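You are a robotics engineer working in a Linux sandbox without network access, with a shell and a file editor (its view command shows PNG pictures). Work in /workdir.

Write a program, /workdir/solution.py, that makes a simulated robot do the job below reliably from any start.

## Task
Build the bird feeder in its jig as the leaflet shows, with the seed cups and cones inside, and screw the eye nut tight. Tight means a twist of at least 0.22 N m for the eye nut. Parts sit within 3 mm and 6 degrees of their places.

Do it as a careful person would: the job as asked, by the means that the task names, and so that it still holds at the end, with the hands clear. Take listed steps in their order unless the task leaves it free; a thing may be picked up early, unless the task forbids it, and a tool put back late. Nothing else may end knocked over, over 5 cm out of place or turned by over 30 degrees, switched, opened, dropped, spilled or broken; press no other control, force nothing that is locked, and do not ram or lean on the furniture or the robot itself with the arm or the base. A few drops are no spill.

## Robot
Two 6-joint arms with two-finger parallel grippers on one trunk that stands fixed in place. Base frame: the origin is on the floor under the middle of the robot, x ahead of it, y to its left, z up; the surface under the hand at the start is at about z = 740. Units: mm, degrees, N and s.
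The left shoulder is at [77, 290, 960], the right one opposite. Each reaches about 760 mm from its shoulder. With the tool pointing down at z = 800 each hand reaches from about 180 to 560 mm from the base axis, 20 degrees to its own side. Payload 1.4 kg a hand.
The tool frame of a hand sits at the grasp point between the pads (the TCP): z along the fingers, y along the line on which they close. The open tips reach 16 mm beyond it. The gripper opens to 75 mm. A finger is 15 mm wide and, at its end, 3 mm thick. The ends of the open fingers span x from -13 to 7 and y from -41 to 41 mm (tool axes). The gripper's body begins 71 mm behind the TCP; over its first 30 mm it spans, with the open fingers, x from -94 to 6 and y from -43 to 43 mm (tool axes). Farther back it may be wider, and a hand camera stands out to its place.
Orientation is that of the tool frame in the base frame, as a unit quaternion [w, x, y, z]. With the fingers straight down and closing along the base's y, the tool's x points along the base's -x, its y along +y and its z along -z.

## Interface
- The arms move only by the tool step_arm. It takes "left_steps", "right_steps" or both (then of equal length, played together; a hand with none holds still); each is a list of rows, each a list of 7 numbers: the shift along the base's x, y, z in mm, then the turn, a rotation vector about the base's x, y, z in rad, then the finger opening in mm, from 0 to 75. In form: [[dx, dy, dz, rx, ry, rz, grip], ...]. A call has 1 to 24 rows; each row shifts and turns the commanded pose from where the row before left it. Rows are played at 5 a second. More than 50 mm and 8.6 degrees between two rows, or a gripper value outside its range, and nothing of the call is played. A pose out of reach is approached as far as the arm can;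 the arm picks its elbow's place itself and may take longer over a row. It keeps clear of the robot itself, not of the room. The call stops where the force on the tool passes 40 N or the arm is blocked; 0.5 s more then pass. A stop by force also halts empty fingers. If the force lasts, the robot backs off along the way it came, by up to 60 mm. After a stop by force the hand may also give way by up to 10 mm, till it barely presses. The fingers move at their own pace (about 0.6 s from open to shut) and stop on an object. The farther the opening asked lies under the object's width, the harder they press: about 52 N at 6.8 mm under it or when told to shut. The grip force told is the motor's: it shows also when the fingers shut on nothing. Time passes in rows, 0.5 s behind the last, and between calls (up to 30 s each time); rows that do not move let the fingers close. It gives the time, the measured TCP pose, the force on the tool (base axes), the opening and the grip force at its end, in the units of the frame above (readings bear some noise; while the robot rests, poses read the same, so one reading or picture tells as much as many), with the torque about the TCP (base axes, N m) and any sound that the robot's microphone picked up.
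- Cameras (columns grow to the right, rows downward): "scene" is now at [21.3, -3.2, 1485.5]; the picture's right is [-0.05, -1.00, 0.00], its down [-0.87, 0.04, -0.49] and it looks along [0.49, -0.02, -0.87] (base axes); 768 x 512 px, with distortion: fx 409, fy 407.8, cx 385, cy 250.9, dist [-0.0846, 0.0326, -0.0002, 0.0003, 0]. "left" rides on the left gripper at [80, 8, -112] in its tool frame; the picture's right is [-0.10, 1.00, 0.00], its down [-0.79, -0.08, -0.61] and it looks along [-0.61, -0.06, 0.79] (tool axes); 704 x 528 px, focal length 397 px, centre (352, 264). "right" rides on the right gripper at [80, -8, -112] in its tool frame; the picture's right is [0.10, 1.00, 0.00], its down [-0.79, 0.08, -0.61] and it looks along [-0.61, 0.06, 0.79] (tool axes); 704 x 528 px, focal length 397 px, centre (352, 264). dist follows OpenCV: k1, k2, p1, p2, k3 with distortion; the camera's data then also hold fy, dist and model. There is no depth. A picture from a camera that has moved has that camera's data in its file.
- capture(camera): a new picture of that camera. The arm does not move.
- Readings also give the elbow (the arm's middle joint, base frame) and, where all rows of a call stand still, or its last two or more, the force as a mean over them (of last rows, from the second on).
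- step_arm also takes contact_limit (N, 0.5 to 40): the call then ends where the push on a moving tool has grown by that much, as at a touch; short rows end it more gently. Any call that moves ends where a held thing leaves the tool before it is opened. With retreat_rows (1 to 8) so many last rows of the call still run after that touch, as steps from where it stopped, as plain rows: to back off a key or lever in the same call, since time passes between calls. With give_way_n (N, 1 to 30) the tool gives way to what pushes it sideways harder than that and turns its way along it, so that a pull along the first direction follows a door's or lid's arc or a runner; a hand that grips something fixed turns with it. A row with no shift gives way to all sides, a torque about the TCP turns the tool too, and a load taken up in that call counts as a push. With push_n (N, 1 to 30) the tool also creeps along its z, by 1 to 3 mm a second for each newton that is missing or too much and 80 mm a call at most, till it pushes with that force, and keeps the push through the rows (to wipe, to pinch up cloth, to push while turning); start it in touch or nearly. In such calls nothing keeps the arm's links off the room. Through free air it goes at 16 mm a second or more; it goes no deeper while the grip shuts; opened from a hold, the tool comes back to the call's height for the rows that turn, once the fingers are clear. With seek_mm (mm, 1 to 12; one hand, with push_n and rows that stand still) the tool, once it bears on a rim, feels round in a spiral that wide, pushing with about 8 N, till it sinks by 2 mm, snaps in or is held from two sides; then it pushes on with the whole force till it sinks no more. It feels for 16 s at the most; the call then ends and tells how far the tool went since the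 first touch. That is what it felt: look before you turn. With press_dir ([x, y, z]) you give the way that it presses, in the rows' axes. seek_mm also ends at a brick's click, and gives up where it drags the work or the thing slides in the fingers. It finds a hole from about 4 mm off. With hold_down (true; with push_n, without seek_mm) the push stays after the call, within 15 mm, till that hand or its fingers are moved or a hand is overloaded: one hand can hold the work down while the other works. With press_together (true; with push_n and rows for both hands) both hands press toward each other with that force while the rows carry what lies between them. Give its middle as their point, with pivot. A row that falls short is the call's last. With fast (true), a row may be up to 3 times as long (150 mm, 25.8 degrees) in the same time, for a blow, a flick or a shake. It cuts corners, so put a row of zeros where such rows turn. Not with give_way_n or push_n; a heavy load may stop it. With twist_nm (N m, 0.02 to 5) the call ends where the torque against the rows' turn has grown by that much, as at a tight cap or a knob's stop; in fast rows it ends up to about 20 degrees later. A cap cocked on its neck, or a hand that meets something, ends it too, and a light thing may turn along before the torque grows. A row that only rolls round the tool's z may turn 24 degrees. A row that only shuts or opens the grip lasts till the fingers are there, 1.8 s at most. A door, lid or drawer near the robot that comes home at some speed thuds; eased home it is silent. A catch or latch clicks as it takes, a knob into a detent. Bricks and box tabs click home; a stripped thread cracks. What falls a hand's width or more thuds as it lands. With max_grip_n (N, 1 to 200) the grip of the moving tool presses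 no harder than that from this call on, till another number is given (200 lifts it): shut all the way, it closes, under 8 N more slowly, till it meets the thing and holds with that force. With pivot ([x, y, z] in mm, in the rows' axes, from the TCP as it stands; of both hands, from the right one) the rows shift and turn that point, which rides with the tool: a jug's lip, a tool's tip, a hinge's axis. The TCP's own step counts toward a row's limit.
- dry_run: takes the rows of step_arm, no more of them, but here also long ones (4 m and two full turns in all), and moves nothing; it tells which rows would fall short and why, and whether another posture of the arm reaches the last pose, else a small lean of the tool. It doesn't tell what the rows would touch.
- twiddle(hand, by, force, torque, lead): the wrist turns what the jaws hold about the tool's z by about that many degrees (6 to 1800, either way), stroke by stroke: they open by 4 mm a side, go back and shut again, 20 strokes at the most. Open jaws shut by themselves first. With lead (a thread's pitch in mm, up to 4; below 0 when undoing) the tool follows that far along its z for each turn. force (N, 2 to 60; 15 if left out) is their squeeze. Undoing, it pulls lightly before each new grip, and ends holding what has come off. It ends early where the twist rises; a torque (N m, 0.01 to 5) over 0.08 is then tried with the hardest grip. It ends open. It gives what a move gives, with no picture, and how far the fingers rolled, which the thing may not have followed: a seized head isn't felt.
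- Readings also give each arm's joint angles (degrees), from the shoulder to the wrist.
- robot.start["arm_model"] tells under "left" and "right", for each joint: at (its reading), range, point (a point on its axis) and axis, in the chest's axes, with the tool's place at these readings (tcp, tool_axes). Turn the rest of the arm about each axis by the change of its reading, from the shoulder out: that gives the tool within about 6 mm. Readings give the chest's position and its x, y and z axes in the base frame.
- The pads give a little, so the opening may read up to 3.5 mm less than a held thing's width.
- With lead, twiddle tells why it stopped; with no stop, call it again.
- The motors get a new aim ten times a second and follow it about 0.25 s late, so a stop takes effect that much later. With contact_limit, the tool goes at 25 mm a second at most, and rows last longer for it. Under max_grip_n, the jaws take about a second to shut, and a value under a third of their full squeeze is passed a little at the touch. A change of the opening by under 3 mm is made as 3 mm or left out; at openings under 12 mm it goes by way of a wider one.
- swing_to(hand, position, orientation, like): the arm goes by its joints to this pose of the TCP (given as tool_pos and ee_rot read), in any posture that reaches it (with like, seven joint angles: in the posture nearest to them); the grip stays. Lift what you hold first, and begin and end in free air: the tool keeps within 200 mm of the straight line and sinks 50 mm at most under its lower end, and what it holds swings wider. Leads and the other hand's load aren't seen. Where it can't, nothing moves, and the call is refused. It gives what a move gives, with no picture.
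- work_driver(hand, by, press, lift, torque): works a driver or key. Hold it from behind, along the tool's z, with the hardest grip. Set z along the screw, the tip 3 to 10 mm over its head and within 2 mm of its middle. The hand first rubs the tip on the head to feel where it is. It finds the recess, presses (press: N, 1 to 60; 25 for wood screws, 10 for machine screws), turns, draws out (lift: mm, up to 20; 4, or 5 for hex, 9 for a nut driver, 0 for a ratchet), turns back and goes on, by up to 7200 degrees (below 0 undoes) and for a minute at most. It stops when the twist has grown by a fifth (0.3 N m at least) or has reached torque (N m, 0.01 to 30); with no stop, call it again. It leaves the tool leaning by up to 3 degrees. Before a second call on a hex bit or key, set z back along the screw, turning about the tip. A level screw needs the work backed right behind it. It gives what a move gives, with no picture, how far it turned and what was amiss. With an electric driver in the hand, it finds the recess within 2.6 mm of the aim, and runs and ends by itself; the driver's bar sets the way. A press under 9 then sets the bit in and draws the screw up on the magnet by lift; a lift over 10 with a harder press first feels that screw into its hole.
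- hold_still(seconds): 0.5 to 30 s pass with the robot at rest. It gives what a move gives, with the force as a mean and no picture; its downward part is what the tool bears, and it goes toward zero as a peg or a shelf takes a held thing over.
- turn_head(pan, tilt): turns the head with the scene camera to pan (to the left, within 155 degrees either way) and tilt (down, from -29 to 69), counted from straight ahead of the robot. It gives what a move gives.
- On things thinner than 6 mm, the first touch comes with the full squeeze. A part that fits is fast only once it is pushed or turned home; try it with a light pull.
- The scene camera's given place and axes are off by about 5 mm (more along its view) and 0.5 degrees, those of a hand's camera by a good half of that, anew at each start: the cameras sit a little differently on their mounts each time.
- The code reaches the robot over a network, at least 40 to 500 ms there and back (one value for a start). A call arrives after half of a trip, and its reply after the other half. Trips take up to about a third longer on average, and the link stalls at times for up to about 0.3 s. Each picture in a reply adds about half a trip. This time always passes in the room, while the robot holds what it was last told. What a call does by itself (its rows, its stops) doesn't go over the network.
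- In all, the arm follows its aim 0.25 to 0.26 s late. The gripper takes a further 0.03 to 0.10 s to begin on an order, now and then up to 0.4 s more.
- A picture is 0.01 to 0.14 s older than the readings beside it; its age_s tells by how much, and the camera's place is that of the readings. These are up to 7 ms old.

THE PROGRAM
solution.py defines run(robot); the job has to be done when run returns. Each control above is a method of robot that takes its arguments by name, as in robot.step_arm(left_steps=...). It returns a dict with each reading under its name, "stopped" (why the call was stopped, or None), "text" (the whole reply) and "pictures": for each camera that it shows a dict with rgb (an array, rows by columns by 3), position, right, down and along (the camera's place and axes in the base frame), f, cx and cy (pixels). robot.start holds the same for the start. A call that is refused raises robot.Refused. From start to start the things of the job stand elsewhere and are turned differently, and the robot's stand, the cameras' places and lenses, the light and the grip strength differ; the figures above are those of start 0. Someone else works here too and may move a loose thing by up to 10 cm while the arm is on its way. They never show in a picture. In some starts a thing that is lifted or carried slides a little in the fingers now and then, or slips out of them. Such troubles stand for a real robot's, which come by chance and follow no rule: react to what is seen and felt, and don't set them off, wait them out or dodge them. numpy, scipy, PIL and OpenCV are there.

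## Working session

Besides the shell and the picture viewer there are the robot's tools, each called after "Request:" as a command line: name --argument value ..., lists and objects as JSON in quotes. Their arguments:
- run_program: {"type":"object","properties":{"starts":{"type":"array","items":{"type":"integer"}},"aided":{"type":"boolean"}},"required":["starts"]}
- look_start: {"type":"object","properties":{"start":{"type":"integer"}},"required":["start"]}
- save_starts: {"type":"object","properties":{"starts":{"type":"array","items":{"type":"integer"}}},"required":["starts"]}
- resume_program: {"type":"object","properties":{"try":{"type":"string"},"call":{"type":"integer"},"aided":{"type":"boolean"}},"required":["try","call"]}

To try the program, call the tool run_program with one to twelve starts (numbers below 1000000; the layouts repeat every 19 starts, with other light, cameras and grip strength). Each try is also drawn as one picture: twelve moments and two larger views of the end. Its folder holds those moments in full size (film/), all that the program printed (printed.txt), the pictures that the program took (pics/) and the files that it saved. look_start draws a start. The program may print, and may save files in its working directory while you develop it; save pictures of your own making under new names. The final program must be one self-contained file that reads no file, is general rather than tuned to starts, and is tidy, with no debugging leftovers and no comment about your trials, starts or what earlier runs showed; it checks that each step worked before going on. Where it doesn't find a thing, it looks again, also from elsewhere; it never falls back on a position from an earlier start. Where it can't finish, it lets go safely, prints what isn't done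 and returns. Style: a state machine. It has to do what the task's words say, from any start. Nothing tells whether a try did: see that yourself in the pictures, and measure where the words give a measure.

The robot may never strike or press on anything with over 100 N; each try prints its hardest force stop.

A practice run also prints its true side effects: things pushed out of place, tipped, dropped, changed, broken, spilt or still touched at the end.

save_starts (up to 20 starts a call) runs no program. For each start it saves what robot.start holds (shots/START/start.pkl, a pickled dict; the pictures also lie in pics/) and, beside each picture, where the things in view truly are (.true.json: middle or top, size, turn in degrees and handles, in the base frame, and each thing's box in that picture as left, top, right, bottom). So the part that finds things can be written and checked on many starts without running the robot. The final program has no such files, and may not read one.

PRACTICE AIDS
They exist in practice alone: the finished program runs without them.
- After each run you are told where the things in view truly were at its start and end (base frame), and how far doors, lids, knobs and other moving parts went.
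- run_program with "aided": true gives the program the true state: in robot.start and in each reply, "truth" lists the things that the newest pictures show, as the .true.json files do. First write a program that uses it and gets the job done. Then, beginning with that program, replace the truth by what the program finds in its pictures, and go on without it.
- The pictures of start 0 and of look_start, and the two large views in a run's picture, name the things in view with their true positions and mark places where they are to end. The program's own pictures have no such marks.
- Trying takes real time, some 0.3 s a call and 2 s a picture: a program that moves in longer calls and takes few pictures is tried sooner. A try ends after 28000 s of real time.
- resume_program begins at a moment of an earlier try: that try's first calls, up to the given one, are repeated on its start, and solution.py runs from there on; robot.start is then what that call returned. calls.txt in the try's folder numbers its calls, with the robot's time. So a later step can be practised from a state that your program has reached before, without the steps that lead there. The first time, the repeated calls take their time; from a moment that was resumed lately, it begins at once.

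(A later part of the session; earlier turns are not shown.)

Request:
run_program --starts '[136,137,138,139,140,141,142,143,144,145,146,147]'

```text
start 136: the program ran to its end; ended at 2355 s after 965 calls; force stops 0; side effects: none; picture: runs/027_start136/film.png
truly, at the start (base frame, mm): feeder gable middle [485.0, -175.0, 811.0], turned 0.0 degrees; feeder gable middle [485.0, -225.0, 811.0], turned 0.0 degrees; side rail middle [485.0, -280.0, 771.0], turned 0.0 degrees; side rail middle [485.0, -330.0, 771.0], turned 0.0 degrees; ridge beam middle [465.0, -425.0, 760.0], turned 162.0 degrees; roof slat middle [485.0, 117.0, 759.0], turned 0.0 degrees; roof slat middle [485.0, 177.0, 759.0], turned 0.0 degrees; roof slat middle [485.0, 237.0, 759.0], turned 0.0 degrees; roof slat middle [485.0, 297.0, 759.0], turned 0.0 degrees; ridge board middle [518.0, 428.0, 753.0], turned 89.0 degrees; perch middle [317.0, 117.0, 761.0], turned -90.0 degrees; perch middle [317.0, 159.0, 761.0], turned -90.0 degrees; perch middle [317.0, 201.0, 761.0], turned -90.0 degrees; perch middle [317.0, 243.0, 761.0], turned -90.0 degrees; seed cup middle [444.0, 458.0, 760.0], turned 61.0 degrees; seeded cone middle [354.0, -159.0, 775.0], turned 61.0 degrees
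truly, at the end (base frame, mm): feeder gable middle [445.0, 53.0, 826.0], turned 0.0 degrees; feeder gable middle [444.0, -103.0, 826.0], turned 0.0 degrees; side rail middle [506.0, -25.0, 795.0], turned 90.0 degrees; side rail middle [382.0, -25.0, 795.0], turned 90.0 degrees; roof slat middle [393.0, -25.0, 869.0], turned -90.0 degrees; roof slat middle [497.0, -25.0, 869.0], turned -90.0 degrees; roof slat middle [466.0, -25.0, 881.0], turned -90.0 degrees; roof slat middle [423.0, -25.0, 881.0], turned -90.0 degrees; ridge board middle [444.0, -24.0, 895.0], turned -90.0 degrees; perch middle [525.0, -71.0, 767.0], turned -90.0 degrees; perch middle [365.0, -70.0, 767.0], turned -90.0 degrees; perch middle [365.0, 21.0, 767.0], turned -90.0 degrees; seed cup middle [413.0, -25.0, 782.0], turned 170.0 degrees; rod collar middle [445.0, -24.0, 909.0], turned 55.0 degrees; eye nut middle [445.0, -25.0, 939.0], turned 11.0 degrees
The bird feeder is built.
wall 4362 {'step_arm': 3569, 'capture': 445} cpu 236 MB 255

start 137: the program ran to its end; ended at 2263 s after 1005 calls; force stops 0; side effects: none; picture: runs/027_start137/film.png
truly, at the start (base frame, mm): feeder gable middle [535.0, -275.0, 811.0], turned 0.0 degrees; feeder gable middle [535.0, -325.0, 811.0], turned 0.0 degrees; side rail middle [535.0, -380.0, 771.0], turned 0.0 degrees; side rail middle [535.0, -430.0, 771.0], turned 0.0 degrees; ridge beam middle [535.0, -483.0, 770.0], turned 0.0 degrees; roof slat middle [535.0, 17.0, 759.0], turned 0.0 degrees; roof slat middle [535.0, 77.0, 759.0], turned 0.0 degrees; roof slat middle [535.0, 137.0, 759.0], turned 0.0 degrees; roof slat middle [535.0, 197.0, 759.0], turned 0.0 degrees; ridge board middle [595.0, 278.0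, 758.0], turned 12.0 degrees; perch middle [367.0, 17.0, 761.0], turned -90.0 degrees; perch middle [367.0, 59.0, 761.0], turned -90.0 degrees; perch middle [367.0, 101.0, 761.0], turned -90.0 degrees; perch middle [367.0, 143.0, 761.0], turned -90.0 degrees; seed cup middle [321.0, 359.0, 760.0], turned -157.0 degrees; seeded cone middle [320.0, -228.0, 775.0], turned -35.0 degrees
truly, at the end (base frame, mm): feeder gable middle [496.0, -47.0, 826.0], turned 0.0 degrees; feeder gable middle [495.0, -203.0, 826.0], turned 0.0 degrees; side rail middle [558.0, -126.0, 795.0], turned 90.0 degrees; side rail middle [434.0, -125.0, 795.0], turned 89.0 degrees; ridge beam middle [496.0, -125.0, 870.0], turned 89.0 degrees; roof slat middle [443.0, -125.0, 869.0], turned -90.0 degrees; roof slat middle [547.0, -126.0, 869.0], turned 90.0 degrees; roof slat middle [516.0, -125.0, 881.0], turned 90.0 degrees; roof slat middle [474.0, -125.0, 881.0], turned -90.0 degrees; ridge board middle [495.0, -124.0, 895.0], turned -90.0 degrees; perch middle [415.0, -170.0, 767.0], turned -90.0 degrees; perch middle [415.0, -79.0, 767.0], turned -90.0 degrees; seed cup middle [463.0, -125.0, 782.0], turned -127.0 degrees; seeded cone middle [495.0, -170.0, 805.0], turned 142.0 degrees; rod collar middle [495.0, -125.0, 909.0], turned 36.0 degrees; eye nut middle [495.0, -125.0, 939.0], turned 4.0 degrees
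The bird feeder is built.
wall 4474 {'step_arm': 3745, 'capture': 456} cpu 178 MB 248

start 138: the program ran to its end; ended at 2050 s after 976 calls; force stops 0; side effects: none; picture: runs/027_start138/film.png
truly, at the start (base frame, mm): feeder gable middle [435.0, -75.0, 811.0], turned 0.0 degrees; feeder gable middle [435.0, -125.0, 811.0], turned 0.0 degrees; side rail middle [435.0, -180.0, 771.0], turned 0.0 degrees; side rail middle [435.0, -230.0, 771.0], turned 0.0 degrees; ridge beam middle [435.0, -283.0, 770.0], turned 0.0 degrees; roof slat middle [435.0, 217.0, 759.0], turned 0.0 degrees; roof slat middle [435.0, 277.0, 759.0], turned 0.0 degrees; roof slat middle [435.0, 337.0, 759.0], turned 0.0 degrees; roof slat middle [435.0, 397.0, 759.0], turned 0.0 degrees; ridge board middle [515.0, 514.0, 748.0], turned 177.0 degrees; perch middle [267.0, 217.0, 761.0], turned -90.0 degrees; perch middle [267.0, 259.0, 761.0], turned -90.0 degrees; perch middle [267.0, 301.0, 761.0], turned -90.0 degrees; perch middle [267.0, 343.0, 761.0], turned -90.0 degrees; seed cup middle [321.0, 560.0, 760.0], turned -58.0 degrees; seeded cone middle [238.0, 126.0, 775.0], turned 168.0 degrees
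truly, at the end (base frame, mm): feeder gable middle [395.0, 153.0, 826.0], turned 0.0 degrees; feeder gable middle [394.0, -3.0, 826.0], turned -1.0 degrees; side rail middle [333.0, 76.0, 795.0], turned 89.0 degrees; roof slat middle [343.0, 75.0, 869.0], turned -90.0 degrees; roof slat middle [447.0, 74.0, 869.0], turned -91.0 degrees; roof slat middle [416.0, 74.0, 881.0], turned -91.0 degrees; roof slat middle [374.0, 75.0, 881.0], turned -90.0 degrees; ridge board middle [395.0, 75.0, 895.0], turned 89.0 degrees; perch middle [314.0, 31.0, 767.0], turned -91.0 degrees; perch middle [315.0, 120.0, 767.0], turned -90.0 degrees; seed cup middle [363.0, 76.0, 782.0], turned -137.0 degrees; seeded cone middle [395.0, 120.0, 805.0], turned 8.0 degrees; seeded cone middle [394.0, 30.0, 805.0], turned 99.0 degrees; rod collar middle [396.0, 75.0, 909.0], turned -136.0 degrees; eye nut middle [395.0, 75.0, 939.0], turned 14.0 degrees
The bird feeder is built.
wall 3938 {'step_arm': 3217, 'capture': 347} cpu 251 MB 240

start 139: the program ran to its end; ended at 2095 s after 1042 calls; force stops 0; side effects: none; picture: runs/027_start139/film.png
truly, at the start (base frame, mm): feeder gable middle [485.0, -75.0, 811.0], turned 0.0 degrees; feeder gable middle [485.0, -125.0, 811.0], turned 0.0 degrees; side rail middle [485.0, -180.0, 771.0], turned 0.0 degrees; side rail middle [485.0, -230.0, 771.0], turned 0.0 degrees; ridge beam middle [485.0, -283.0, 770.0], turned 0.0 degrees; roof slat middle [485.0, 217.0, 759.0], turned 0.0 degrees; roof slat middle [485.0, 277.0, 759.0], turned 0.0 degrees; roof slat middle [485.0, 337.0, 759.0], turned 0.0 degrees; roof slat middle [485.0, 397.0, 759.0], turned 0.0 degrees; ridge board middle [455.0, 530.0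, 756.0], turned 62.0 degrees; perch middle [318.0, 217.0, 761.0], turned -90.0 degrees; perch middle [318.0, 259.0, 761.0], turned -90.0 degrees; perch middle [317.0, 301.0, 761.0], turned -90.0 degrees; perch middle [317.0, 343.0, 761.0], turned -90.0 degrees; seed cup middle [589.0, 531.0, 760.0], turned 165.0 degrees; seeded cone middle [339.0, -115.0, 775.0], turned -117.0 degrees
truly, at the end (base frame, mm): feeder gable middle [446.0, 154.0, 826.0], turned 0.0 degrees; feeder gable middle [445.0, -2.0, 826.0], turned 0.0 degrees; side rail middle [384.0, 76.0, 795.0], turned 90.0 degrees; roof slat middle [394.0, 76.0, 869.0], turned -90.0 degrees; roof slat middle [497.0, 76.0, 869.0], turned -90.0 degrees; roof slat middle [467.0, 76.0, 881.0], turned -90.0 degrees; roof slat middle [424.0, 77.0, 881.0], turned -90.0 degrees; ridge board middle [445.0, 76.0, 895.0], turned -90.0 degrees; perch middle [365.0, 32.0, 767.0], turned -91.0 degrees; perch middle [365.0, 121.0, 767.0], turned -90.0 degrees; seed cup middle [413.0, 76.0, 782.0], turned -174.0 degrees; rod collar middle [445.0, 76.0, 909.0], turned -153.0 degrees; eye nut middle [445.0, 76.0, 939.0], turned -9.0 degrees
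The bird feeder is built.
wall 4323 {'step_arm': 3591, 'capture': 345} cpu 266 MB 247

start 140: the program ran to its end; ended at 969 s after 349 calls; force stops 0; side effects: none; picture: runs/027_start140/film.png
truly, at the start (base frame, mm): feeder gable middle [435.0, -175.0, 811.0], turned 0.0 degrees; feeder gable middle [435.0, -225.0, 811.0], turned 0.0 degrees; side rail middle [435.0, -280.0, 771.0], turned 0.0 degrees; side rail middle [435.0, -330.0, 771.0], turned 0.0 degrees; ridge beam middle [415.0, -430.0, 760.0], turned -28.0 degrees; roof slat middle [435.0, 117.0, 759.0], turned 0.0 degrees; roof slat middle [435.0, 177.0, 759.0], turned 0.0 degrees; roof slat middle [435.0, 237.0, 759.0], turned 0.0 degrees; roof slat middle [435.0, 297.0, 759.0], turned 0.0 degrees; ridge board middle [332.0, 449.0, 748.0], turned -178.0 degrees; perch middle [267.0, 117.0, 761.0], turned -90.0 degrees; perch middle [267.0, 159.0, 761.0], turned -90.0 degrees; perch middle [267.0, 201.0, 761.0], turned -90.0 degrees; perch middle [267.0, 243.0, 761.0], turned -90.0 degrees; seed cup middle [189.0, 348.0, 760.0], turned 17.0 degrees; seeded cone middle [207.0, -416.0, 775.0], turned 2.0 degrees
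truly, at the end (base frame, mm): feeder gable middle [435.0, -175.0, 811.0], turned 0.0 degrees; feeder gable middle [435.0, -225.0, 811.0], turned 0.0 degrees; side rail middle [435.0, -280.0, 771.0], turned 0.0 degrees; side rail middle [435.0, -330.0, 771.0], turned 0.0 degrees; ridge beam middle [415.0, -430.0, 760.0], turned -28.0 degrees; roof slat middle [435.0, 117.0, 759.0], turned 0.0 degrees; roof slat middle [435.0, 177.0, 759.0], turned 0.0 degrees; roof slat middle [435.0, 237.0, 759.0], turned 0.0 degrees; roof slat middle [435.0, 297.0, 759.0], turned 0.0 degrees; ridge board middle [332.0, 449.0, 748.0], turned -178.0 degrees; perch middle [475.0, -70.0, 767.0], turned -90.0 degrees; perch middle [474.0, 20.0, 767.0], turned -90.0 degrees; perch middle [315.0, -70.0, 767.0], turned -91.0 degrees; perch middle [315.0, 19.0, 767.0], turned -89.0 degrees; seed cup middle [189.0, 348.0, 760.0], turned 17.0 degrees; seeded cone middle [207.0, -416.0, 775.0], turned 2.0 degrees
Not done: put in the seed cup; put in the cone; put in the cone; put in the gable; put in the gable; put in the side rail; put in the side rail; put in the ridge beam; put in the roof slat; put in the roof slat; put in the roof slat; put in the roof slat; put in the ridge board; put in the spacer; p
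wall 1885 {'step_arm': 936, 'capture': 150} cpu 635 MB 313

start 141: the program ran to its end; ended at 1962 s after 979 calls; force stops 0; side effects: none; picture: runs/027_start141/film.png
truly, at the start (base frame, mm): feeder gable middle [535.0, -275.0, 811.0], turned 0.0 degrees; feeder gable middle [535.0, -325.0, 811.0], turned 0.0 degrees; side rail middle [535.0, -380.0, 771.0], turned 0.0 degrees; side rail middle [535.0, -430.0, 771.0], turned 0.0 degrees; ridge beam middle [575.0, -511.0, 760.0], turned -162.0 degrees; roof slat middle [535.0, 17.0, 759.0], turned 0.0 degrees; roof slat middle [535.0, 77.0, 759.0], turned 0.0 degrees; roof slat middle [535.0, 137.0, 759.0], turned 0.0 degrees; roof slat middle [535.0, 197.0, 759.0], turned 0.0 degrees; ridge board middle [438.0, 269.0, 761.0], turned 169.0 degrees; perch middle [367.0, 17.0, 761.0], turned -90.0 degrees; perch middle [367.0, 59.0, 761.0], turned -90.0 degrees; perch middle [367.0, 101.0, 761.0], turned -90.0 degrees; perch middle [367.0, 143.0, 761.0], turned -90.0 degrees; seed cup middle [483.0, 370.0, 760.0], turned 28.0 degrees; seeded cone middle [378.0, -47.0, 775.0], turned 173.0 degrees
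truly, at the end (base frame, mm): feeder gable middle [496.0, -47.0, 826.0], turned 0.0 degrees; feeder gable middle [495.0, -203.0, 826.0], turned 0.0 degrees; side rail middle [558.0, -125.0, 795.0], turned 90.0 degrees; side rail middle [433.0, -125.0, 795.0], turned 90.0 degrees; ridge beam middle [496.0, -125.0, 870.0], turned -90.0 degrees; roof slat middle [444.0, -125.0, 869.0], turned -90.0 degrees; roof slat middle [547.0, -125.0, 869.0], turned 90.0 degrees; roof slat middle [517.0, -125.0, 881.0], turned -90.0 degrees; roof slat middle [475.0, -125.0, 881.0], turned -90.0 degrees; ridge board middle [496.0, -125.0, 895.0], turned 90.0 degrees; perch middle [414.0, -169.0, 767.0], turned -91.0 degrees; perch middle [415.0, -79.0, 767.0], turned -91.0 degrees; seeded cone middle [495.0, -170.0, 805.0], turned 23.0 degrees; seed cup middle [463.0, -125.0, 782.0], turned -109.0 degrees; rod collar middle [495.0, -125.0, 909.0], turned -160.0 degrees; eye nut middle [495.0, -125.0, 939.0], turned -18.0 degrees
The bird feeder is built.
wall 3771 {'step_arm': 3119, 'capture': 315} cpu 235 MB 238

start 142: the program ran to its end; ended at 2573 s after 1022 calls; force stops 0; side effects: none; picture: runs/027_start142/film.png
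truly, at the start (base frame, mm): feeder gable middle [485.0, -175.0, 811.0], turned 0.0 degrees; feeder gable middle [485.0, -225.0, 811.0], turned 0.0 degrees; side rail middle [485.0, -280.0, 771.0], turned 0.0 degrees; side rail middle [485.0, -330.0, 771.0], turned 0.0 degrees; ridge beam middle [457.0, -431.0, 755.0], turned -114.0 degrees; roof slat middle [485.0, 117.0, 759.0], turned 0.0 degrees; roof slat middle [485.0, 177.0, 759.0], turned 0.0 degrees; roof slat middle [485.0, 237.0, 759.0], turned 0.0 degrees; roof slat middle [485.0, 297.0, 759.0], turned 0.0 degrees; ridge board middle [469.0, 421.0, 756.0], turned -144.0 degrees; perch middle [317.0, 117.0, 761.0], turned -90.0 degrees; perch middle [317.0, 159.0, 761.0], turned -90.0 degrees; perch middle [317.0, 201.0, 761.0], turned -90.0 degrees; perch middle [317.0, 243.0, 761.0], turned -90.0 degrees; seed cup middle [313.0, 76.0, 768.0], turned -147.0 degrees; seeded cone middle [343.0, -492.0, 767.0], turned -10.0 degrees
truly, at the end (base frame, mm): feeder gable middle [445.0, 53.0, 826.0], turned 0.0 degrees; feeder gable middle [444.0, -103.0, 826.0], turned 0.0 degrees; side rail middle [507.0, -25.0, 795.0], turned 90.0 degrees; side rail middle [382.0, -24.0, 795.0], turned 90.0 degrees; ridge beam middle [445.0, -25.0, 870.0], turned -90.0 degrees; roof slat middle [393.0, -25.0, 869.0], turned -90.0 degrees; roof slat middle [497.0, -25.0, 869.0], turned -90.0 degrees; roof slat middle [466.0, -25.0, 881.0], turned -90.0 degrees; roof slat middle [424.0, -25.0, 881.0], turned -90.0 degrees; ridge board middle [445.0, -25.0, 895.0], turned 90.0 degrees; perch middle [525.0, -70.0, 767.0], turned -90.0 degrees; perch middle [364.0, -69.0, 767.0], turned -90.0 degrees; perch middle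 [365.0, 20.0, 767.0], turned -90.0 degrees; seed cup middle [413.0, -25.0, 782.0], turned -128.0 degrees; rod collar middle [445.0, -25.0, 909.0], turned -30.0 degrees; eye nut middle [445.0, -25.0, 939.0], turned -2.0 degrees
The bird feeder is built.
wall 4962 {'step_arm': 4074, 'capture': 529} cpu 264 MB 246

start 143: the program ran to its end; ended at 2525 s after 1111 calls; force stops 0; side effects: none; picture: runs/027_start143/film.png
truly, at the start (base frame, mm): feeder gable middle [435.0, -125.0, 811.0], turned 0.0 degrees; feeder gable middle [435.0, -175.0, 811.0], turned 0.0 degrees; side rail middle [435.0, -230.0, 771.0], turned 0.0 degrees; side rail middle [435.0, -280.0, 771.0], turned 0.0 degrees; ridge beam middle [435.0, -333.0, 770.0], turned 0.0 degrees; roof slat middle [435.0, 167.0, 759.0], turned 0.0 degrees; roof slat middle [435.0, 227.0, 759.0], turned 0.0 degrees; roof slat middle [435.0, 287.0, 759.0], turned 0.0 degrees; roof slat middle [435.0, 347.0, 759.0], turned 0.0 degrees; ridge board middle [435.0, 407.0, 764.0], turned 0.0 degrees; perch middle [267.0, 167.0, 761.0], turned -90.0 degrees; perch middle [267.0, 209.0, 761.0], turned -90.0 degrees; perch middle [267.0, 251.0, 761.0], turned -90.0 degrees; perch middle [267.0, 293.0, 761.0], turned -90.0 degrees; seed cup middle [366.0, 522.0, 760.0], turned -141.0 degrees; seeded cone middle [262.0, -195.0, 775.0], turned 139.0 degrees
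truly, at the end (base frame, mm): feeder gable middle [395.0, 103.0, 826.0], turned 0.0 degrees; feeder gable middle [394.0, -53.0, 826.0], turned 0.0 degrees; side rail middle [456.0, 25.0, 795.0], turned 90.0 degrees; side rail middle [332.0, 25.0, 795.0], turned 90.0 degrees; ridge beam middle [394.0, 25.0, 870.0], turned 90.0 degrees; roof slat middle [343.0, 25.0, 869.0], turned -90.0 degrees; roof slat middle [446.0, 25.0, 869.0], turned -90.0 degrees; roof slat middle [415.0, 25.0, 881.0], turned -90.0 degrees; roof slat middle [373.0, 26.0, 881.0], turned -90.0 degrees; ridge board middle [394.0, 26.0, 895.0], turned -90.0 degrees; perch middle [475.0, 70.0, 767.0], turned -90.0 degrees; perch middle [314.0, -19.0, 767.0], turned -91.0 degrees; perch middle [315.0, 70.0, 767.0], turned 90.0 degrees; seed cup middle [362.0, 25.0, 782.0], turned -30.0 degrees; rod collar middle [394.0, 25.0, 909.0], turned 11.0 degrees; eye nut middle [395.0, 25.0, 939.0], turned 81.0 degrees
The bird feeder is built.
wall 4942 {'step_arm': 3928, 'capture': 479} cpu 378 MB 242

start 144: the program ran to its end; ended at 2844 s after 1134 calls; force stops 1, the hardest at 45 N; side effects: none; picture: runs/027_start144/film.png
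truly, at the start (base frame, mm): feeder gable middle [485.0, -175.0, 811.0], turned 0.0 degrees; feeder gable middle [485.0, -225.0, 811.0], turned 0.0 degrees; side rail middle [485.0, -280.0, 771.0], turned 0.0 degrees; side rail middle [485.0, -330.0, 771.0], turned 0.0 degrees; ridge beam middle [485.0, -383.0, 770.0], turned 0.0 degrees; roof slat middle [485.0, 117.0, 759.0], turned 0.0 degrees; roof slat middle [485.0, 177.0, 759.0], turned 0.0 degrees; roof slat middle [485.0, 237.0, 759.0], turned 0.0 degrees; roof slat middle [485.0, 297.0, 759.0], turned 0.0 degrees; ridge board middle [339.0, 420.0, 751.0], turned 22.0 degrees; perch middle [317.0, 117.0, 761.0], turned -90.0 degrees; perch middle [317.0, 159.0, 761.0], turned -90.0 degrees; perch middle [317.0, 201.0, 761.0], turned -90.0 degrees; perch middle [317.0, 243.0, 761.0], turned -90.0 degrees; seed cup middle [491.0, 455.0, 760.0], turned 120.0 degrees; seeded cone middle [374.0, -239.0, 775.0], turned 58.0 degrees
truly, at the end (base frame, mm): feeder gable middle [444.0, 52.0, 826.0], turned 0.0 degrees; feeder gable middle [444.0, -104.0, 826.0], turned 0.0 degrees; side rail middle [506.0, -26.0, 795.0], turned 90.0 degrees; side rail middle [382.0, -26.0, 795.0], turned 90.0 degrees; ridge beam middle [444.0, -26.0, 870.0], turned 90.0 degrees; roof slat middle [392.0, -26.0, 869.0], turned -90.0 degrees; roof slat middle [496.0, -26.0, 869.0], turned -90.0 degrees; roof slat middle [465.0, -26.0, 881.0], turned -90.0 degrees; roof slat middle [468.0, -26.0, 888.0], turned -90.0 degrees; ridge board middle [339.0, 419.0, 751.0], turned 23.0 degrees; perch middle [524.0, -71.0, 767.0], turned -90.0 degrees; perch middle [524.0, 20.0, 767.0], turned 91.0 degrees; perch middle [363.0,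 -71.0, 767.0], turned -90.0 degrees; perch middle [363.0, 19.0, 767.0], turned -89.0 degrees; seed cup middle [411.0, -26.0, 782.0], turned -143.0 degrees; seeded cone middle [444.0, 19.0, 805.0], turned 87.0 degrees
Not done: put in the roof slat; put in the ridge board; put in the spacer; put in the eye nut; tighten the eye nut.
wall 5797 {'step_arm': 4597, 'capture': 454} cpu 629 MB 349

start 145: the program ran to its end; ended at 5133 s after 2853 calls; force stops 0; side effects: none; picture: runs/027_start145/film.png
truly, at the start (base frame, mm): feeder gable middle [485.0, -275.0, 811.0], turned 0.0 degrees; feeder gable middle [485.0, -325.0, 811.0], turned 0.0 degrees; side rail middle [485.0, -380.0, 771.0], turned 0.0 degrees; side rail middle [485.0, -430.0, 771.0], turned 0.0 degrees; ridge beam middle [485.0, -483.0, 770.0], turned 0.0 degrees; roof slat middle [485.0, 17.0, 759.0], turned 0.0 degrees; roof slat middle [485.0, 77.0, 759.0], turned 0.0 degrees; roof slat middle [485.0, 137.0, 759.0], turned 0.0 degrees; roof slat middle [485.0, 197.0, 759.0], turned 0.0 degrees; ridge board middle [405.0, 333.0, 753.0], turned -118.0 degrees; perch middle [318.0, 17.0, 761.0], turned -90.0 degrees; perch middle [318.0, 59.0, 761.0], turned -90.0 degrees; perch middle [318.0, 101.0, 761.0], turned -90.0 degrees; perch middle [318.0, 143.0, 761.0], turned -90.0 degrees; seed cup middle [304.0, 346.0, 760.0], turned -27.0 degrees; seeded cone middle [232.0, -83.0, 767.0], turned -71.0 degrees
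truly, at the end (base frame, mm): feeder gable middle [446.0, -46.0, 826.0], turned -1.0 degrees; feeder gable middle [444.0, -202.0, 826.0], turned -1.0 degrees; side rail middle [507.0, -124.0, 795.0], turned 89.0 degrees; side rail middle [383.0, -124.0, 795.0], turned 89.0 degrees; ridge beam middle [445.0, -124.0, 870.0], turned 89.0 degrees; roof slat middle [393.0, -124.0, 869.0], turned 89.0 degrees; roof slat middle [497.0, -125.0, 869.0], turned 89.0 degrees; roof slat middle [466.0, -125.0, 881.0], turned 89.0 degrees; roof slat middle [425.0, -124.0, 881.0], turned -91.0 degrees; ridge board middle [445.0, -125.0, 895.0], turned 89.0 degrees; perch middle [531.0, -168.0, 767.0], turned -87.0 degrees; perch middle [531.0, -79.0, 767.0], turned -88.0 degrees; perch middle [356.0, -168.0, 766.0], turned -90.0 degrees; perch middle [357.0, -79.0, 766.0], turned -87.0 degrees; seeded cone middle [445.0, -79.0, 805.0], turned 52.0 degrees; seed cup middle [412.0, -124.0, 782.0], turned -75.0 degrees
The bird feeder is built.
wall 12004 {'step_arm': 11183, 'capture': 508} cpu 241 MB 257

start 146: the program ran to its end; ended at 9909 s after 6719 calls; force stops 0; side effects: none; picture: runs/027_start146/film.png
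truly, at the start (base frame, mm): feeder gable middle [535.0, -125.0, 811.0], turned 0.0 degrees; feeder gable middle [535.0, -175.0, 811.0], turned 0.0 degrees; side rail middle [535.0, -230.0, 771.0], turned 0.0 degrees; side rail middle [535.0, -280.0, 771.0], turned 0.0 degrees; ridge beam middle [554.0, -356.0, 766.0], turned 155.0 degrees; roof slat middle [535.0, 167.0, 759.0], turned 0.0 degrees; roof slat middle [535.0, 227.0, 759.0], turned 0.0 degrees; roof slat middle [535.0, 287.0, 759.0], turned 0.0 degrees; roof slat middle [535.0, 347.0, 759.0], turned 0.0 degrees; ridge board middle [535.0, 407.0, 764.0], turned 0.0 degrees; perch middle [367.0, 167.0, 761.0], turned -90.0 degrees; perch middle [367.0, 209.0, 761.0], turned -90.0 degrees; perch middle [367.0, 251.0, 761.0], turned -90.0 degrees; perch middle [367.0, 293.0, 761.0], turned -90.0 degrees; seed cup middle [365.0, 501.0, 760.0], turned -35.0 degrees; seeded cone middle [348.0, -108.0, 775.0], turned 118.0 degrees
truly, at the end (base frame, mm): feeder gable middle [496.0, 106.0, 826.0], turned -1.0 degrees; feeder gable middle [495.0, -50.0, 826.0], turned 0.0 degrees; side rail middle [433.0, 28.0, 795.0], turned 90.0 degrees; roof slat middle [443.0, 28.0, 869.0], turned -90.0 degrees; roof slat middle [547.0, 27.0, 869.0], turned 90.0 degrees; roof slat middle [515.0, 28.0, 882.0], turned -90.0 degrees; roof slat middle [474.0, 27.0, 881.0], turned -90.0 degrees; ridge board middle [495.0, 28.0, 895.0], turned -90.0 degrees; perch middle [384.0, -17.0, 753.0], turned -90.0 degrees; perch middle [388.0, 73.0, 758.0], turned -90.0 degrees; seed cup middle [463.0, 28.0, 782.0], turned 66.0 degrees; rod collar middle [496.0, 28.0, 909.0], turned -56.0 degrees; eye nut middle [495.0, 27.0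, 939.0], turned 118.0 degrees
Not done: tighten the eye nut.
wall 25382 {'step_arm': 24373, 'capture': 603} cpu 368 MB 300

start 147: the program ran to its end; ended at 2404 s after 1021 calls; force stops 0; side effects: none; picture: runs/027_start147/film.png
truly, at the start (base frame, mm): feeder gable middle [535.0, -275.0, 811.0], turned 0.0 degrees; feeder gable middle [535.0, -325.0, 811.0], turned 0.0 degrees; side rail middle [535.0, -380.0, 771.0], turned 0.0 degrees; side rail middle [535.0, -430.0, 771.0], turned 0.0 degrees; ridge beam middle [574.0, -534.0, 760.0], turned 43.0 degrees; roof slat middle [535.0, 17.0, 759.0], turned 0.0 degrees; roof slat middle [535.0, 77.0, 759.0], turned 0.0 degrees; roof slat middle [535.0, 137.0, 759.0], turned 0.0 degrees; roof slat middle [535.0, 197.0, 759.0], turned 0.0 degrees; ridge board middle [307.0, 243.0, 751.0], turned 90.0 degrees; perch middle [368.0, 17.0, 761.0], turned -90.0 degrees; perch middle [368.0, 59.0, 761.0], turned -90.0 degrees; perch middle [368.0, 101.0, 761.0], turned -90.0 degrees; perch middle [368.0, 143.0, 761.0], turned -90.0 degrees; seed cup middle [424.0, 335.0, 760.0], turned -57.0 degrees; seeded cone middle [354.0, -111.0, 775.0], turned 39.0 degrees
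truly, at the end (base frame, mm): feeder gable middle [495.0, -47.0, 826.0], turned 0.0 degrees; feeder gable middle [495.0, -203.0, 826.0], turned 0.0 degrees; side rail middle [557.0, -125.0, 795.0], turned 90.0 degrees; side rail middle [433.0, -125.0, 795.0], turned 90.0 degrees; ridge beam middle [495.0, -125.0, 870.0], turned 90.0 degrees; roof slat middle [443.0, -125.0, 869.0], turned -90.0 degrees; roof slat middle [547.0, -125.0, 869.0], turned 90.0 degrees; roof slat middle [516.0, -125.0, 881.0], turned -90.0 degrees; roof slat middle [474.0, -125.0, 881.0], turned -90.0 degrees; ridge board middle [495.0, -126.0, 895.0], turned 90.0 degrees; perch middle [414.0, -170.0, 767.0], turned -90.0 degrees; perch middle [414.0, -79.0, 767.0], turned -89.0 degrees; seed cup middle [462.0, -125.0, 782.0], turned -128.0 degrees; seeded cone middle [494.0, -169.0, 805.0], turned -98.0 degrees; rod collar middle [495.0, -125.0, 909.0], turned 62.0 degrees; eye nut middle [495.0, -125.0, 939.0], turned 41.0 degrees
The bird feeder is built.
wall 4385 {'step_arm': 3580, 'capture': 467} cpu 239 MB 248
```

```bash
cd /workdir; for s in 145 146; do echo "=== $s"; sed -n '/Put in: eye nut/,$p' runs/027_start$s/notes.txt | grep -v "look " | awk '{k=$1; c[k]++; if (k!="tighten" || c[k]%150==1) print}' | cut -c1-130 | head -75; done
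```

```text
=== 145
Put in: eye nut.
   nut [ -0.2   0.3 142.2] 179.9 179.2
   shut 6.4 [-0.6  1.4 -0.1] [0. 2. 3.]
   turned -19.9 6.4 [-1.8 -2.  -0.2] [13.  7.  8.]
   nut [  0.    0.1 142.1] 160.7 160.0
   shut 31.0 [0.4 0.2 1.6] [ 0. -1.  0.]
   turned -90.5 31.0 [-2.1 -1.5  0. ] [-6.  4.  7.]
   nut [  0.4   0.  141.7] 68.3 70.2
   shut 6.2 [ 0.6 -0.1 -0.1] [-3. -8.  3.]
   turned -88.0 6.2 [-3.1 -2.4 -0.3] [  4. -23.   7.]
   nut [  0.1   0.2 141.7] -19.0 -19.7
   shut 31.5 [2.1 1.2 3.3] [-1.  3.  0.]
   turned -90.7 31.2 [-2.7 -0.4  0.3] [0. 5. 4.]
   nut [  0.4   0.1 141.2] -111.5 -109.7
   shut 6.2 [-0.5 -0.1  0.9] [  2. -10.   1.]
   turned -88.5 6.2 [-3.6 -1.1  0.9] [  3. -31.   5.]
   nut [  0.2   0.1 141.1] 160.9 160.0
   shut 31.5 [-0.9 -0.1  0.4] [1. 1. 2.]
   turned -90.6 31.5 [-2.9 -0.7 -0.4] [-6.  4.  5.]
   nut [  0.5   0.1 140.7] 68.8 70.3
   shut 6.6 [-0.2  0.2  0. ] [-8. -3.  3.]
   turned -88.6 6.6 [-4.  -0.9  0.2] [  5. -12.   2.]
   nut [  0.2   0.2 140.7] -19.3 -19.8
   shut 31.0 [-2.1 -0.7  0.3] [ -2. -11. -10.]
   turned -90.7 31.0 [-1.2 -0.6  0.1] [-4.  5.  5.]
   nut [  0.4   0.1 140.2] -110.8 -110.0
   shut 6.2 [-2.   0.2  0.2] [-6. -8.  1.]
   turned -89.3 6.2 [-4.5 -1.6  0.8] [ -4. -28.   8.]
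   nut [  0.2   0.2 140.2] 160.9 159.9
   shut 31.5 [ 2.7 -0.4  4.6] [ 4. 10. -1.]
   turned -90.5 31.5 [-1.5 -0.6  1.1] [1. 1. 8.]
   nut [  0.5   0.1 139.7] 69.0 70.3
   shut 6.2 [-0.5  0.   0.4] [-5.  0. -4.]
   turned -89.0 6.2 [-2.4 -1.1  0.6] [ -6. -25.   3.]
   nut [  0.2   0.3 139.6] -19.2 -20.0
   shut 31.2 [-0.1  0.8 -0.4] [-4.  4. -4.]
   turned -90.6 31.2 [-2.2 -0.3 -0.1] [-5.  2.  8.]
   nut [  0.5   0.2 139.2] -110.8 -109.8
   shut 6.2 [ 0.3 -0.1  0.3] [-4. -1.  0.]
   turned -88.9 6.2 [-2.6 -1.3  0.1] [ -4. -12.   5.]
   nut [  0.2   0.3 139.1] 161.4 160.3
   shut 31.5 [1.4 0.2 4.3] [1. 5. 2.]
   turned -90.8 31.5 [-2.1 -1.2 -0.4] [-9.  4.  6.]
   nut [  0.5   0.2 138.7] 69.6 70.5
   shut 6.2 [2.1 0.3 1.1] [-1. -4.  2.]
   turned -89.3 6.2 [-3.  -0.9  0.1] [-12. -21.   6.]
   nut [  0.2   0.2 138.6] -19.0 -19.8
   shut 31.5 [2.6 0.9 4. ] [-2.  6.  0.]
   turned -90.7 31.5 [-1.9 -1.6 -0.5] [ 1. -3.  9.]
   nut [  0.5   0.1 138.2] -111.4 -109.7
   shut 6.2 [2.8 0.5 3.8] [-24.  22.  -3.]
   turned -87.4 6.2 [-2.7 -0.5  0.3] [-15. -31.  18.]
   nut [  0.3   0.6 138.2] 162.3 161.2
   shut 31.5 [-2.9 -0.5  0.5] [-1. -5. -2.]
   [970] stopped: stopped in row 14 (right hand): the held thing left the tool; the commanded pose is now the measured one
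   turned -69.1 6.8 [-1.7 -0.8  0.5] [-6. -3.  4.]
   nut [  0.2   0.4 138.3] -176.6 93.2
   shut 6.2 [-1.7 -0.2 -0.1] [  8. -12.  -1.]
   tighten 0.6 1.2 5.9 [-1.2 -1.9 -0.1] [  3. -24.  11.]
   turned -32.4 6.2 [ 0.  -0.2  0.1] [ 10. -22.  21.]
   nut [  0.2   0.5 138.2] 151.9 151.0
   shut 31.0 [-3.8 -0.5 -0.3] [-1. -7. -6.]
   turned -81.3 6.4 [-1.6 -1.1 -0.1] [ 1.  1. 13.]
   nut [  0.2   0.2 138.2] 161.4 70.6
   shut 30.8 [3.3 1.1 3.6] [ 1. 39.  9.]
   turned -99.6 6.2 [ 0.8 -3.5  0.6] [17. 12. 17.]
   nut [  0.1   0.3 138.2] 152.8 61.8
   shut 31.2 [2.7 0.6 4.4] [ 1.  7. -5.]
   [1068] stopped: stopped in row 9 (right hand): the held thing left the tool; the commanded pose is now the measured one
   turned -46.5 17.6 [-0.4 -0.1 -0.2] [ 4.  1. -5.]
   nut [  0.    0.3 138.3] -164.5 106.3
   shut 6.2 [-0.2  0.   1. ] [-1.  0.  2.]
   turned -43.2 6.2 [-1.  -0.5 -0.1] [-9. 24. 20.]
   nut [  0.1   0.4 138.3] 152.5 152.3
   shut 31.2 [2.6 0.  4.8] [-1.  3. -4.]
=== 146
Put in: eye nut.
   nut [  0.3   0.1 142.5] 120.3 119.6
   shut 6.2 [ 2.1 -1.4  0.2] [ 2.  2. -3.]
   turned -19.6 6.2 [-3.5  1.2 -1.9] [-8.  3.  7.]
   nut [  0.7   0.4 141.8] 100.4 100.8
   shut 31.3 [-0.7 -1.   1.6] [2. 6. 1.]
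   turned -90.1 31.1 [-2.2  0.6  0.4] [4. 5. 4.]
   nut [  0.7  -0.1 141.3] 14.1 10.3
   shut 6.2 [ 1.5 -1.3  2.5] [-7.  8. -7.]
   turned -93.7 6.2 [-3.   1.   0.5] [ 6. 14. 12.]
   nut [  0.7   0.1 141.2] -79.9 -79.6
   shut 31.1 [-2.3  2.3 -0.4] [-4. -1. -6.]
   turned -89.7 31.1 [-2.5  1.   0.5] [-2.  6.  8.]
   nut [  0.7  -0.1 140.7] -167.7 -169.7
   shut 6.2 [0.  2.  0.7] [-11.  -3.  -3.]
   turned -91.6 6.2 [-3.7  0.1 -0.5] [ 6. 13.  6.]
   nut [  0.6   0.  140.6] 100.2 100.7
   shut 31.1 [ 0.3 -0.9  3.9] [-5.  1. -8.]
   turned -89.5 31.1 [-3.   2.4  0.1] [2. 2. 4.]
   nut [  0.6  -0.2 140.2] 12.8 10.8
   shut 6.2 [ 0.8 -0.4  1.8] [-3.  5. -4.]
   turned -92.1 6.2 [-2.9  1.7 -0.2] [ 2. 12.  8.]
   nut [  0.6  -0.1 140.2] -79.6 -79.3
   shut 31.1 [-0.4 -0.1  0.9] [-7. -2. -4.]
   turned -89.6 31.1 [-2.8  1.2  0.5] [3. 5. 8.]
   nut [  0.6  -0.3 139.8] -166.3 -169.2
   shut 6.2 [ 1.2 -1.4  2.6] [ 0. 10. -3.]
   turned -93.3 6.2 [-3.3  1.9 -0.6] [-24. -12.   5.]
   nut [  0.5  -0.2 139.9] 99.9 100.4
   shut 31.3 [-2.9  2.9 -0.7] [-3.  1. -4.]
   turned -89.4 31.3 [-3.4  1.3  0.7] [2. 6. 5.]
   nut [  0.6  -0.3 139.3] 13.2 10.4
   shut 6.2 [-1.2  0.7 -0.2] [-1. -7. -2.]
   turned -92.6 6.2 [-2.8  0.7 -0.7] [ 1. 12.  5.]
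   nut [  0.5  -0.1 139.3] -80.0 -79.4
   shut 31.1 [-1.3  3.   0.2] [-7. -3. -6.]
   turned -89.5 31.1 [-2.9  1.  -0.1] [-4.  2. 10.]
   nut [  0.6  -0.3 138.8] -167.0 -169.6
   shut 6.2 [-3.   2.3  0.1] [-2. -9. -5.]
   turned -92.5 6.2 [-2.   1.7 -0.8] [-1. 10.  6.]
   nut [  0.5  -0.2 138.8] 100.0 100.5
   shut 31.3 [ 1.1 -1.4  2.3] [-2.  2. -6.]
   turned -89.5 31.3 [-3.8  1.4 -0.7] [3. 1. 4.]
   nut [  0.6  -0.3 138.2] 13.9 10.5
   shut 6.2 [ 1.  -0.6  4.4] [-1. 17.  2.]
   turned -93.4 6.2 [-4.   1.2  0.7] [11. 11.  6.]
   nut [  0.5   0.  138.2] -79.8 -79.4
   shut 31.1 [-0.5  0.5  1.9] [-4. -1. -3.]
   turned -89.9 31.1 [-2.6  0.5 -0.4] [ 0. -1.  5.]
   nut [  0.6  -0.2 137.8] -166.9 -169.6
   shut 6.2 [ 1.5 -1.3 -0.3] [-9.  3.  3.]
   turned -92.2 6.2 [-3.8 -0.1  0.4] [-13. -14.  19.]
   nut [  0.5  -0.  137.9] 100.5 100.9
   shut 31.1 [ 2.  -2.2  4.8] [-3.  0. -4.]
   [1161] stopped: stopped in row 15 (left hand): the held thing left the tool; the commanded pose is now the measured one
   turned -75.5 6.5 [-2.9  0.7 -0.3] [-8. -7. 10.]
   nut [  0.6  -0.1 138. ] 114.4 24.9
   shut 6.2 [ 2.4 -1.   1.7] [ 1. 10.  1.]
   tighten -68.3 -67.4 6.2 [-1.9  1.3  0.2] [-15.   7.  14.]
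   turned -22.7 6.2 [-4.   1.2 -0.9] [ 1. -1. 14.]
   nut [  0.4   0.  138. ] 91.6 91.7
   shut 31.1 [ 0.4 -0.1  2. ] [-2.  2. -7.]
   [1184] stopped: stopped in row 16 (left hand): the held thing left the tool; the commanded pose is now the measured one
   turned -79.3 6.5 [-3.  -0.9  0.4] [11. 12. 15.]
   nut [  0.6   0.1 137.9] 102.1 12.3
   shut 30.5 [-2.5  1.8 -0.2] [-3.  1. -1.]
   turned -100.5 6.2 [ 2.2 -2.7  4. ] [28.  7. 17.]
   nut [  0.4  -0.1 137.9] 91.5 1.6
   shut 31.1 [ 2.7 -1.   4.9] [ 1. -1. -2.]
   [1247] stopped: stopped in row 16 (left hand): the held thing left the tool; the commanded pose is now the measured one
   turned -79.3 6.5 [-2.2  0.5 -0.4] [-2.  7.  7.]
   nut [  0.6  -0.  137.9] 101.6 12.2
   shut 30.5 [ 0.3 -0.8  0.1] [24.  8.  2.]
   turned -100.3 6.2 [-4.  -0.7 -2. ] [ 5.  3. 18.]
   nut [  0.4  -0.  137.9] 91.2 1.3
```

```bash
cd /workdir; for s in 136 137 138 139 141 142 143 147; do echo "=== $s $(grep -c Trouble runs/027_start$s/notes.txt) troubles, $(grep -c '^   turned' runs/027_start$s/notes.txt) strokes,  $(grep -c '^   tighten' runs/027_start$s/notes.txt) tighten"; grep -E "Trouble|heard" runs/027_start$s/notes.txt | cut -c1-120; grep -E "^   (tighten|nut )" runs/027_start$s/notes.txt | tail -3 | cut -c1-130; done
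```

```text
=== 136 1 troubles, 20 strokes,  61 tighten
Trouble: stopped in row 9 (left hand): the force on the tool changed by as much as was asked; the commanded pose now lie
   tighten 7.9 11.1 6.3 [1.  0.6 5.1] [-17.  40.  48.]
   tighten 7.1 10.3 6.3 [-3.2 -2.5  0.4] [ -2. -22.  51.]
   nut [  0.4  -0.  138.7] 11.9 10.3
=== 137 0 troubles, 20 strokes,  46 tighten
   tighten 2.5 4.6 6.2 [-3.3 -2.4 -0.5] [ 15. -16.  45.]
   tighten 1.6 3.9 6.2 [-2.1 -2.2  0.3] [ 20. -17.  50.]
   nut [  0.2   0.1 138.4] -175.4 -176.1
=== 138 0 troubles, 22 strokes,  83 tighten
   tighten 11.7 14.3 5.9 [-1.3  1.3 -1. ] [ 3. -9. 47.]
   tighten 10.9 13.6 5.9 [ 2.4 -2.7  1.6] [ 4.  3. 50.]
   nut [  0.2   0.3 138.4] 14.2 13.6
=== 139 1 troubles, 24 strokes,  100 tighten
Trouble: the hand has no room to put in the ridge beam.
   tighten -12.2 -9.1 6.4 [ 1.  -3.2  0.5] [ 19. -36.  49.]
   tighten -12.9 -9.9 6.4 [ 3.3 -2.3  2.2] [29. 24. 51.]
   nut [  0.2  -0.4 138.3] -8.1 -9.9
=== 141 2 troubles, 19 strokes,  57 tighten
Trouble: no way was found for the second hand.
Trouble: no way was found for the second hand.
   tighten -20.3 -18.1 6.1 [-1.  -2.6  0.3] [22.  4. 43.]
   tighten -21.2 -19.0 6.1 [-1.7 -1.   0.1] [  2. -21.  50.]
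   nut [  0.1   0.1 138. ] 162.3 161.0
=== 142 0 troubles, 20 strokes,  55 tighten
   tighten -4.9 -1.9 6.2 [-0.8 -1.9  0.9] [ 6. 14. 47.]
   tighten -5.7 -2.9 6.2 [ 0.5  0.6 -0.1] [ 28. -10.  54.]
   nut [  0.1  -0.1 138.5] -1.7 -2.9
=== 143 0 troubles, 22 strokes,  72 tighten
   tighten 79.4 81.7 6.2 [-0.1 -1.7 -3.3] [31. 14. 44.]
   tighten 78.5 80.5 6.2 [4.  1.  2.3] [-10.  35.  50.]
   nut [  0.6  -0.3 137.6] 81.0 80.5
=== 147 3 troubles, 22 strokes,  88 tighten
Trouble: the seed cup is not seen where it should be.
Trouble: no way was found for the second hand.
Trouble: no way was found for the second hand.
   tighten 38.2 40.9 6.2 [ 0.1 -1.6 -1.4] [23.  5. 43.]
   tighten 37.2 40.0 6.2 [ 2.4 -0.4 -0.5] [29. -2. 50.]
   nut [ -0.1   0.3 138.3] 42.7 40.0
```

```bash
cd /workdir; for s in 137 143 139 ; do echo "=== $s"; sed -n '/Put in: eye nut/,$p' runs/027_start$s/notes.txt | grep -v "look " | sed -E 's/ +/ /g; s/\[ /[/g' | awk '{if ($1=="tighten") {if (c++%4==0) printf "(%s %s %s %s) ", $2,$3,$4,$NF} else if ($1=="turned") printf "T %s w%s m%s | ", $2,$3,$NF; else if ($1=="nut") print "nut",$4,$5,$6; else if ($1=="shut") printf "shut %s ",$2; else print}' | tail -8; done;  for s in 145 146; do echo "=== $s";  sed -n '/Put in: eye nut/,$p' runs/027_start$s/notes.txt | grep -v "look " | sed -E 's/ +/ /g; s/\[ /[/g' | awk '{if ($1=="tighten") {if (c++%6==0) printf "(%s %s %s %s) ", $2,$3,$4,$NF} else if ($1=="turned") printf "T %s w%s m%s | ", $2,$3,$NF; else if ($1=="nut") print "nut",$4,$5,$6; else if ($1=="shut") printf "shut %s ",$2; else print substr($0,1,60)}' > /tmp/n$s.txt; sed -n 19,26p /tmp/n$s.txt; echo ...; tail -5 /tmp/n$s.txt; wc -l /tmp/n$s.txt; done
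```

```text
=== 137
shut 31.1 T -90.4 w30.2 m4.] | nut 138. ] -91.0
shut 30.5 (-3.4 -3.0 30.5 12.]) (-12.0 -11.6 30.5 12.]) (-20.6 -19.9 30.5 15.]) (-28.6 -27.5 30.5 17.]) T -26.6 w30.5 m17.] | nut 137.8] -120.8 -117.5
shut 6.2  [959] stopped: stopped in row 5 (right hand): the torque grew by the amount asked; the commanded pose is now the measured one
T -14.2 w6.2 m-11.] | nut 138.2] -134.8 -135.0
shut 6.2 (37.3 38.8 6.2 26.]) (31.0 32.6 6.2 30.]) (25.4 27.3 6.2 32.]) (20.0 22.0 6.2 35.]) (15.0 17.0 6.2 38.]) (10.6 13.0 6.2 40.]) (6.2 8.3 6.2 46.]) (2.5 4.6 6.2 45.]) T -41.3 w6.2 m50.] | nut 138.4] -175.4 -176.1
The eye nut is tight.
The bird feeder is built.
wall 4474 {'step_arm': 3745, 'capture': 456} cpu 178 MB 248
=== 143
T -78.9 w6.8 m1.] | nut 138.7] -176.3 93.8
shut 30.7 (83.9 84.1 30.7 13.]) (74.9 75.3 30.7 9.]) (66.0 66.6 30.7 11.]) (57.3 58.3 30.7 16.]) (49.3 50.1 30.7 16.]) (41.6 42.3 30.7 22.]) (34.5 35.6 30.7 24.]) (27.6 28.9 30.7 21.]) (20.8 22.5 30.7 28.]) (14.9 16.6 30.7 30.]) (9.4 11.3 30.7 34.]) (4.3 6.1 30.7 36.]) (-0.6 1.6 30.7 41.]) (-5.2 -3.3 30.7 39.]) T -100.2 w30.7 m46.] | nut 138.5] 84.4 83.5
shut 6.2  [1094] stopped: stopped in row 3 (right hand): the torque grew by the amount asked; the commanded pose is now the measured one
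T -0.6 w6.2 m-2.] | nut 137.9] 84.5 83.9
shut 6.0 (81.7 83.7 6.0 41.]) T -4.0 w6.2 m50.] | nut 137.6] 81.0 80.5
The eye nut is tight.
The bird feeder is built.
wall 4942 {'step_arm': 3928, 'capture': 479} cpu 378 MB 242
=== 139
T -79.8 w6.4 m2.] | nut 137.8] 101.4 10.4
shut 30.8 (6.4 7.0 30.8 10.]) (-2.9 -2.2 30.8 8.]) (-12.0 -11.1 30.8 12.]) (-20.9 -20.2 30.8 10.]) (-29.8 -29.3 30.8 14.]) (-38.2 -37.3 30.8 19.]) (-46.1 -45.2 30.8 14.]) (-53.8 -52.5 30.8 25.]) (-60.6 -59.1 30.8 26.]) (-66.8 -65.3 30.8 31.]) (-72.7 -71.2 30.4 31.]) (-78.8 -76.7 30.4 33.]) (-84.6 -83.1 30.4 29.]) T -99.9 w30.4 m19.] | nut 137.5] 12.8 1.5
shut 6.4  [1009] stopped: stopped in row 3 (left hand): the torque grew by the amount asked; the commanded pose is now the measured one
T -3.2 w6.4 m-29.] | nut 138.1] 10.0 9.6
shut 6.4 (6.6 8.8 6.4 37.]) (1.6 3.9 6.4 41.]) (-2.8 -0.3 6.4 40.]) (-6.9 -4.0 6.4 38.]) (-10.6 -7.7 6.4 48.]) T -19.9 w6.4 m51.] | nut 138.3] -8.1 -9.9
The eye nut is tight.
The bird feeder is built.
wall 4323 {'step_arm': 3591, 'capture': 345} cpu 266 MB 247
=== 145
shut 6.2 T -87.4 w6.2 m18.] | nut 138.2] 162.3 161.2
shut 31.5  [970] stopped: stopped in row 14 (right hand): the held thi
T -69.1 w6.8 m4.] | nut 138.3] -176.6 93.2
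shut 6.2 (0.6 1.2 5.9 11.]) (-12.9 -12.7 6.2 11.]) (-25.6 -25.1 6.2 16.]) T -32.4 w6.2 m21.] | nut 138.2] 151.9 151.0
shut 31.0 T -81.3 w6.4 m13.] | nut 138.2] 161.4 70.6
shut 30.8 (62.3 63.2 30.8 13.]) (50.5 51.4 30.8 22.]) (39.7 40.9 30.8 27.]) (30.7 32.4 30.8 28.]) (22.6 24.2 30.6 32.]) (15.2 17.3 30.6 41.]) (8.4 10.5 30.6 38.]) (0.0 1.1 30.1 21.]) (-13.4 -13.0 6.2 12.]) (-26.3 -26.0 6.2 14.]) T -99.6 w6.2 m17.] | nut 138.2] 152.8 61.8
shut 31.2  [1068] stopped: stopped in row 9 (right hand): the held thi
T -46.5 w17.6 m-5.] | nut 138.3] -164.5 106.3
...
shut 31.2 T -21.4 w29.7 m5.] | nut 138. ] 92.1
shut 30.6 (-2.7 -0.5 30.6 45.]) T -6.7 w30.6 m52.] | nut 138. ] 86.1
The eye nut is tight.
The bird feeder is built.
wall 12004 {'step_arm': 11183, 'capture': 508} cpu 241 MB 25
107 /tmp/n145.txt
=== 146
shut 6.2 T -92.2 w6.2 m19.] | nut 137.9] 100.5 100.9
shut 31.1  [1161] stopped: stopped in row 15 (left hand): the held thi
T -75.5 w6.5 m10.] | nut 138. ] 114.4
shut 6.2 (-68.3 -67.4 6.2 14.]) (-80.9 -79.7 6.2 16.]) T -22.7 w6.2 m14.] | nut 138. ] 91.6
shut 31.1  [1184] stopped: stopped in row 16 (left hand): the held thi
T -79.3 w6.5 m15.] | nut 137.9] 102.1 12.3
shut 30.5 (7.0 7.4 30.5 15.]) (-5.5 -4.4 30.5 16.]) (-16.6 -15.3 30.5 27.]) (-26.4 -24.8 30.5 31.]) (-35.5 -33.7 30.5 32.]) (-45.3 -44.6 30.0 12.]) (-61.1 -60.4 6.2 12.]) (-74.7 -73.9 6.2 14.]) (-87.5 -86.5 6.2 18.]) T -100.5 w6.2 m17.] | nut 137.9] 91.5 1.6
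shut 31.1  [1247] stopped: stopped in row 16 (left hand): the held thi
...
T -78.0 w6.5 m7.] | nut 138. ] 103.0
shut 30.5 (10.8 11.7 30.5 11.]) (-1.8 -1.0 30.5 16.]) (-13.9 -12.3 30.5 20.]) (-25.0 -23.3 30.5 26.]) (-34.0 -32.2 30.5 29.]) (-44.1 -42.7 30.2 17.]) (-59.4 -60.0 27.3 -21.])  [6714] stopped: stopped in row 3 (left hand): the held thin
Trouble: stopped in row 3 (left hand): the held thing left t
Not done: tighten the eye nut.
wall 25382 {'step_arm': 24373, 'capture': 603} cpu 368 MB 30
322 /tmp/n146.txt
```

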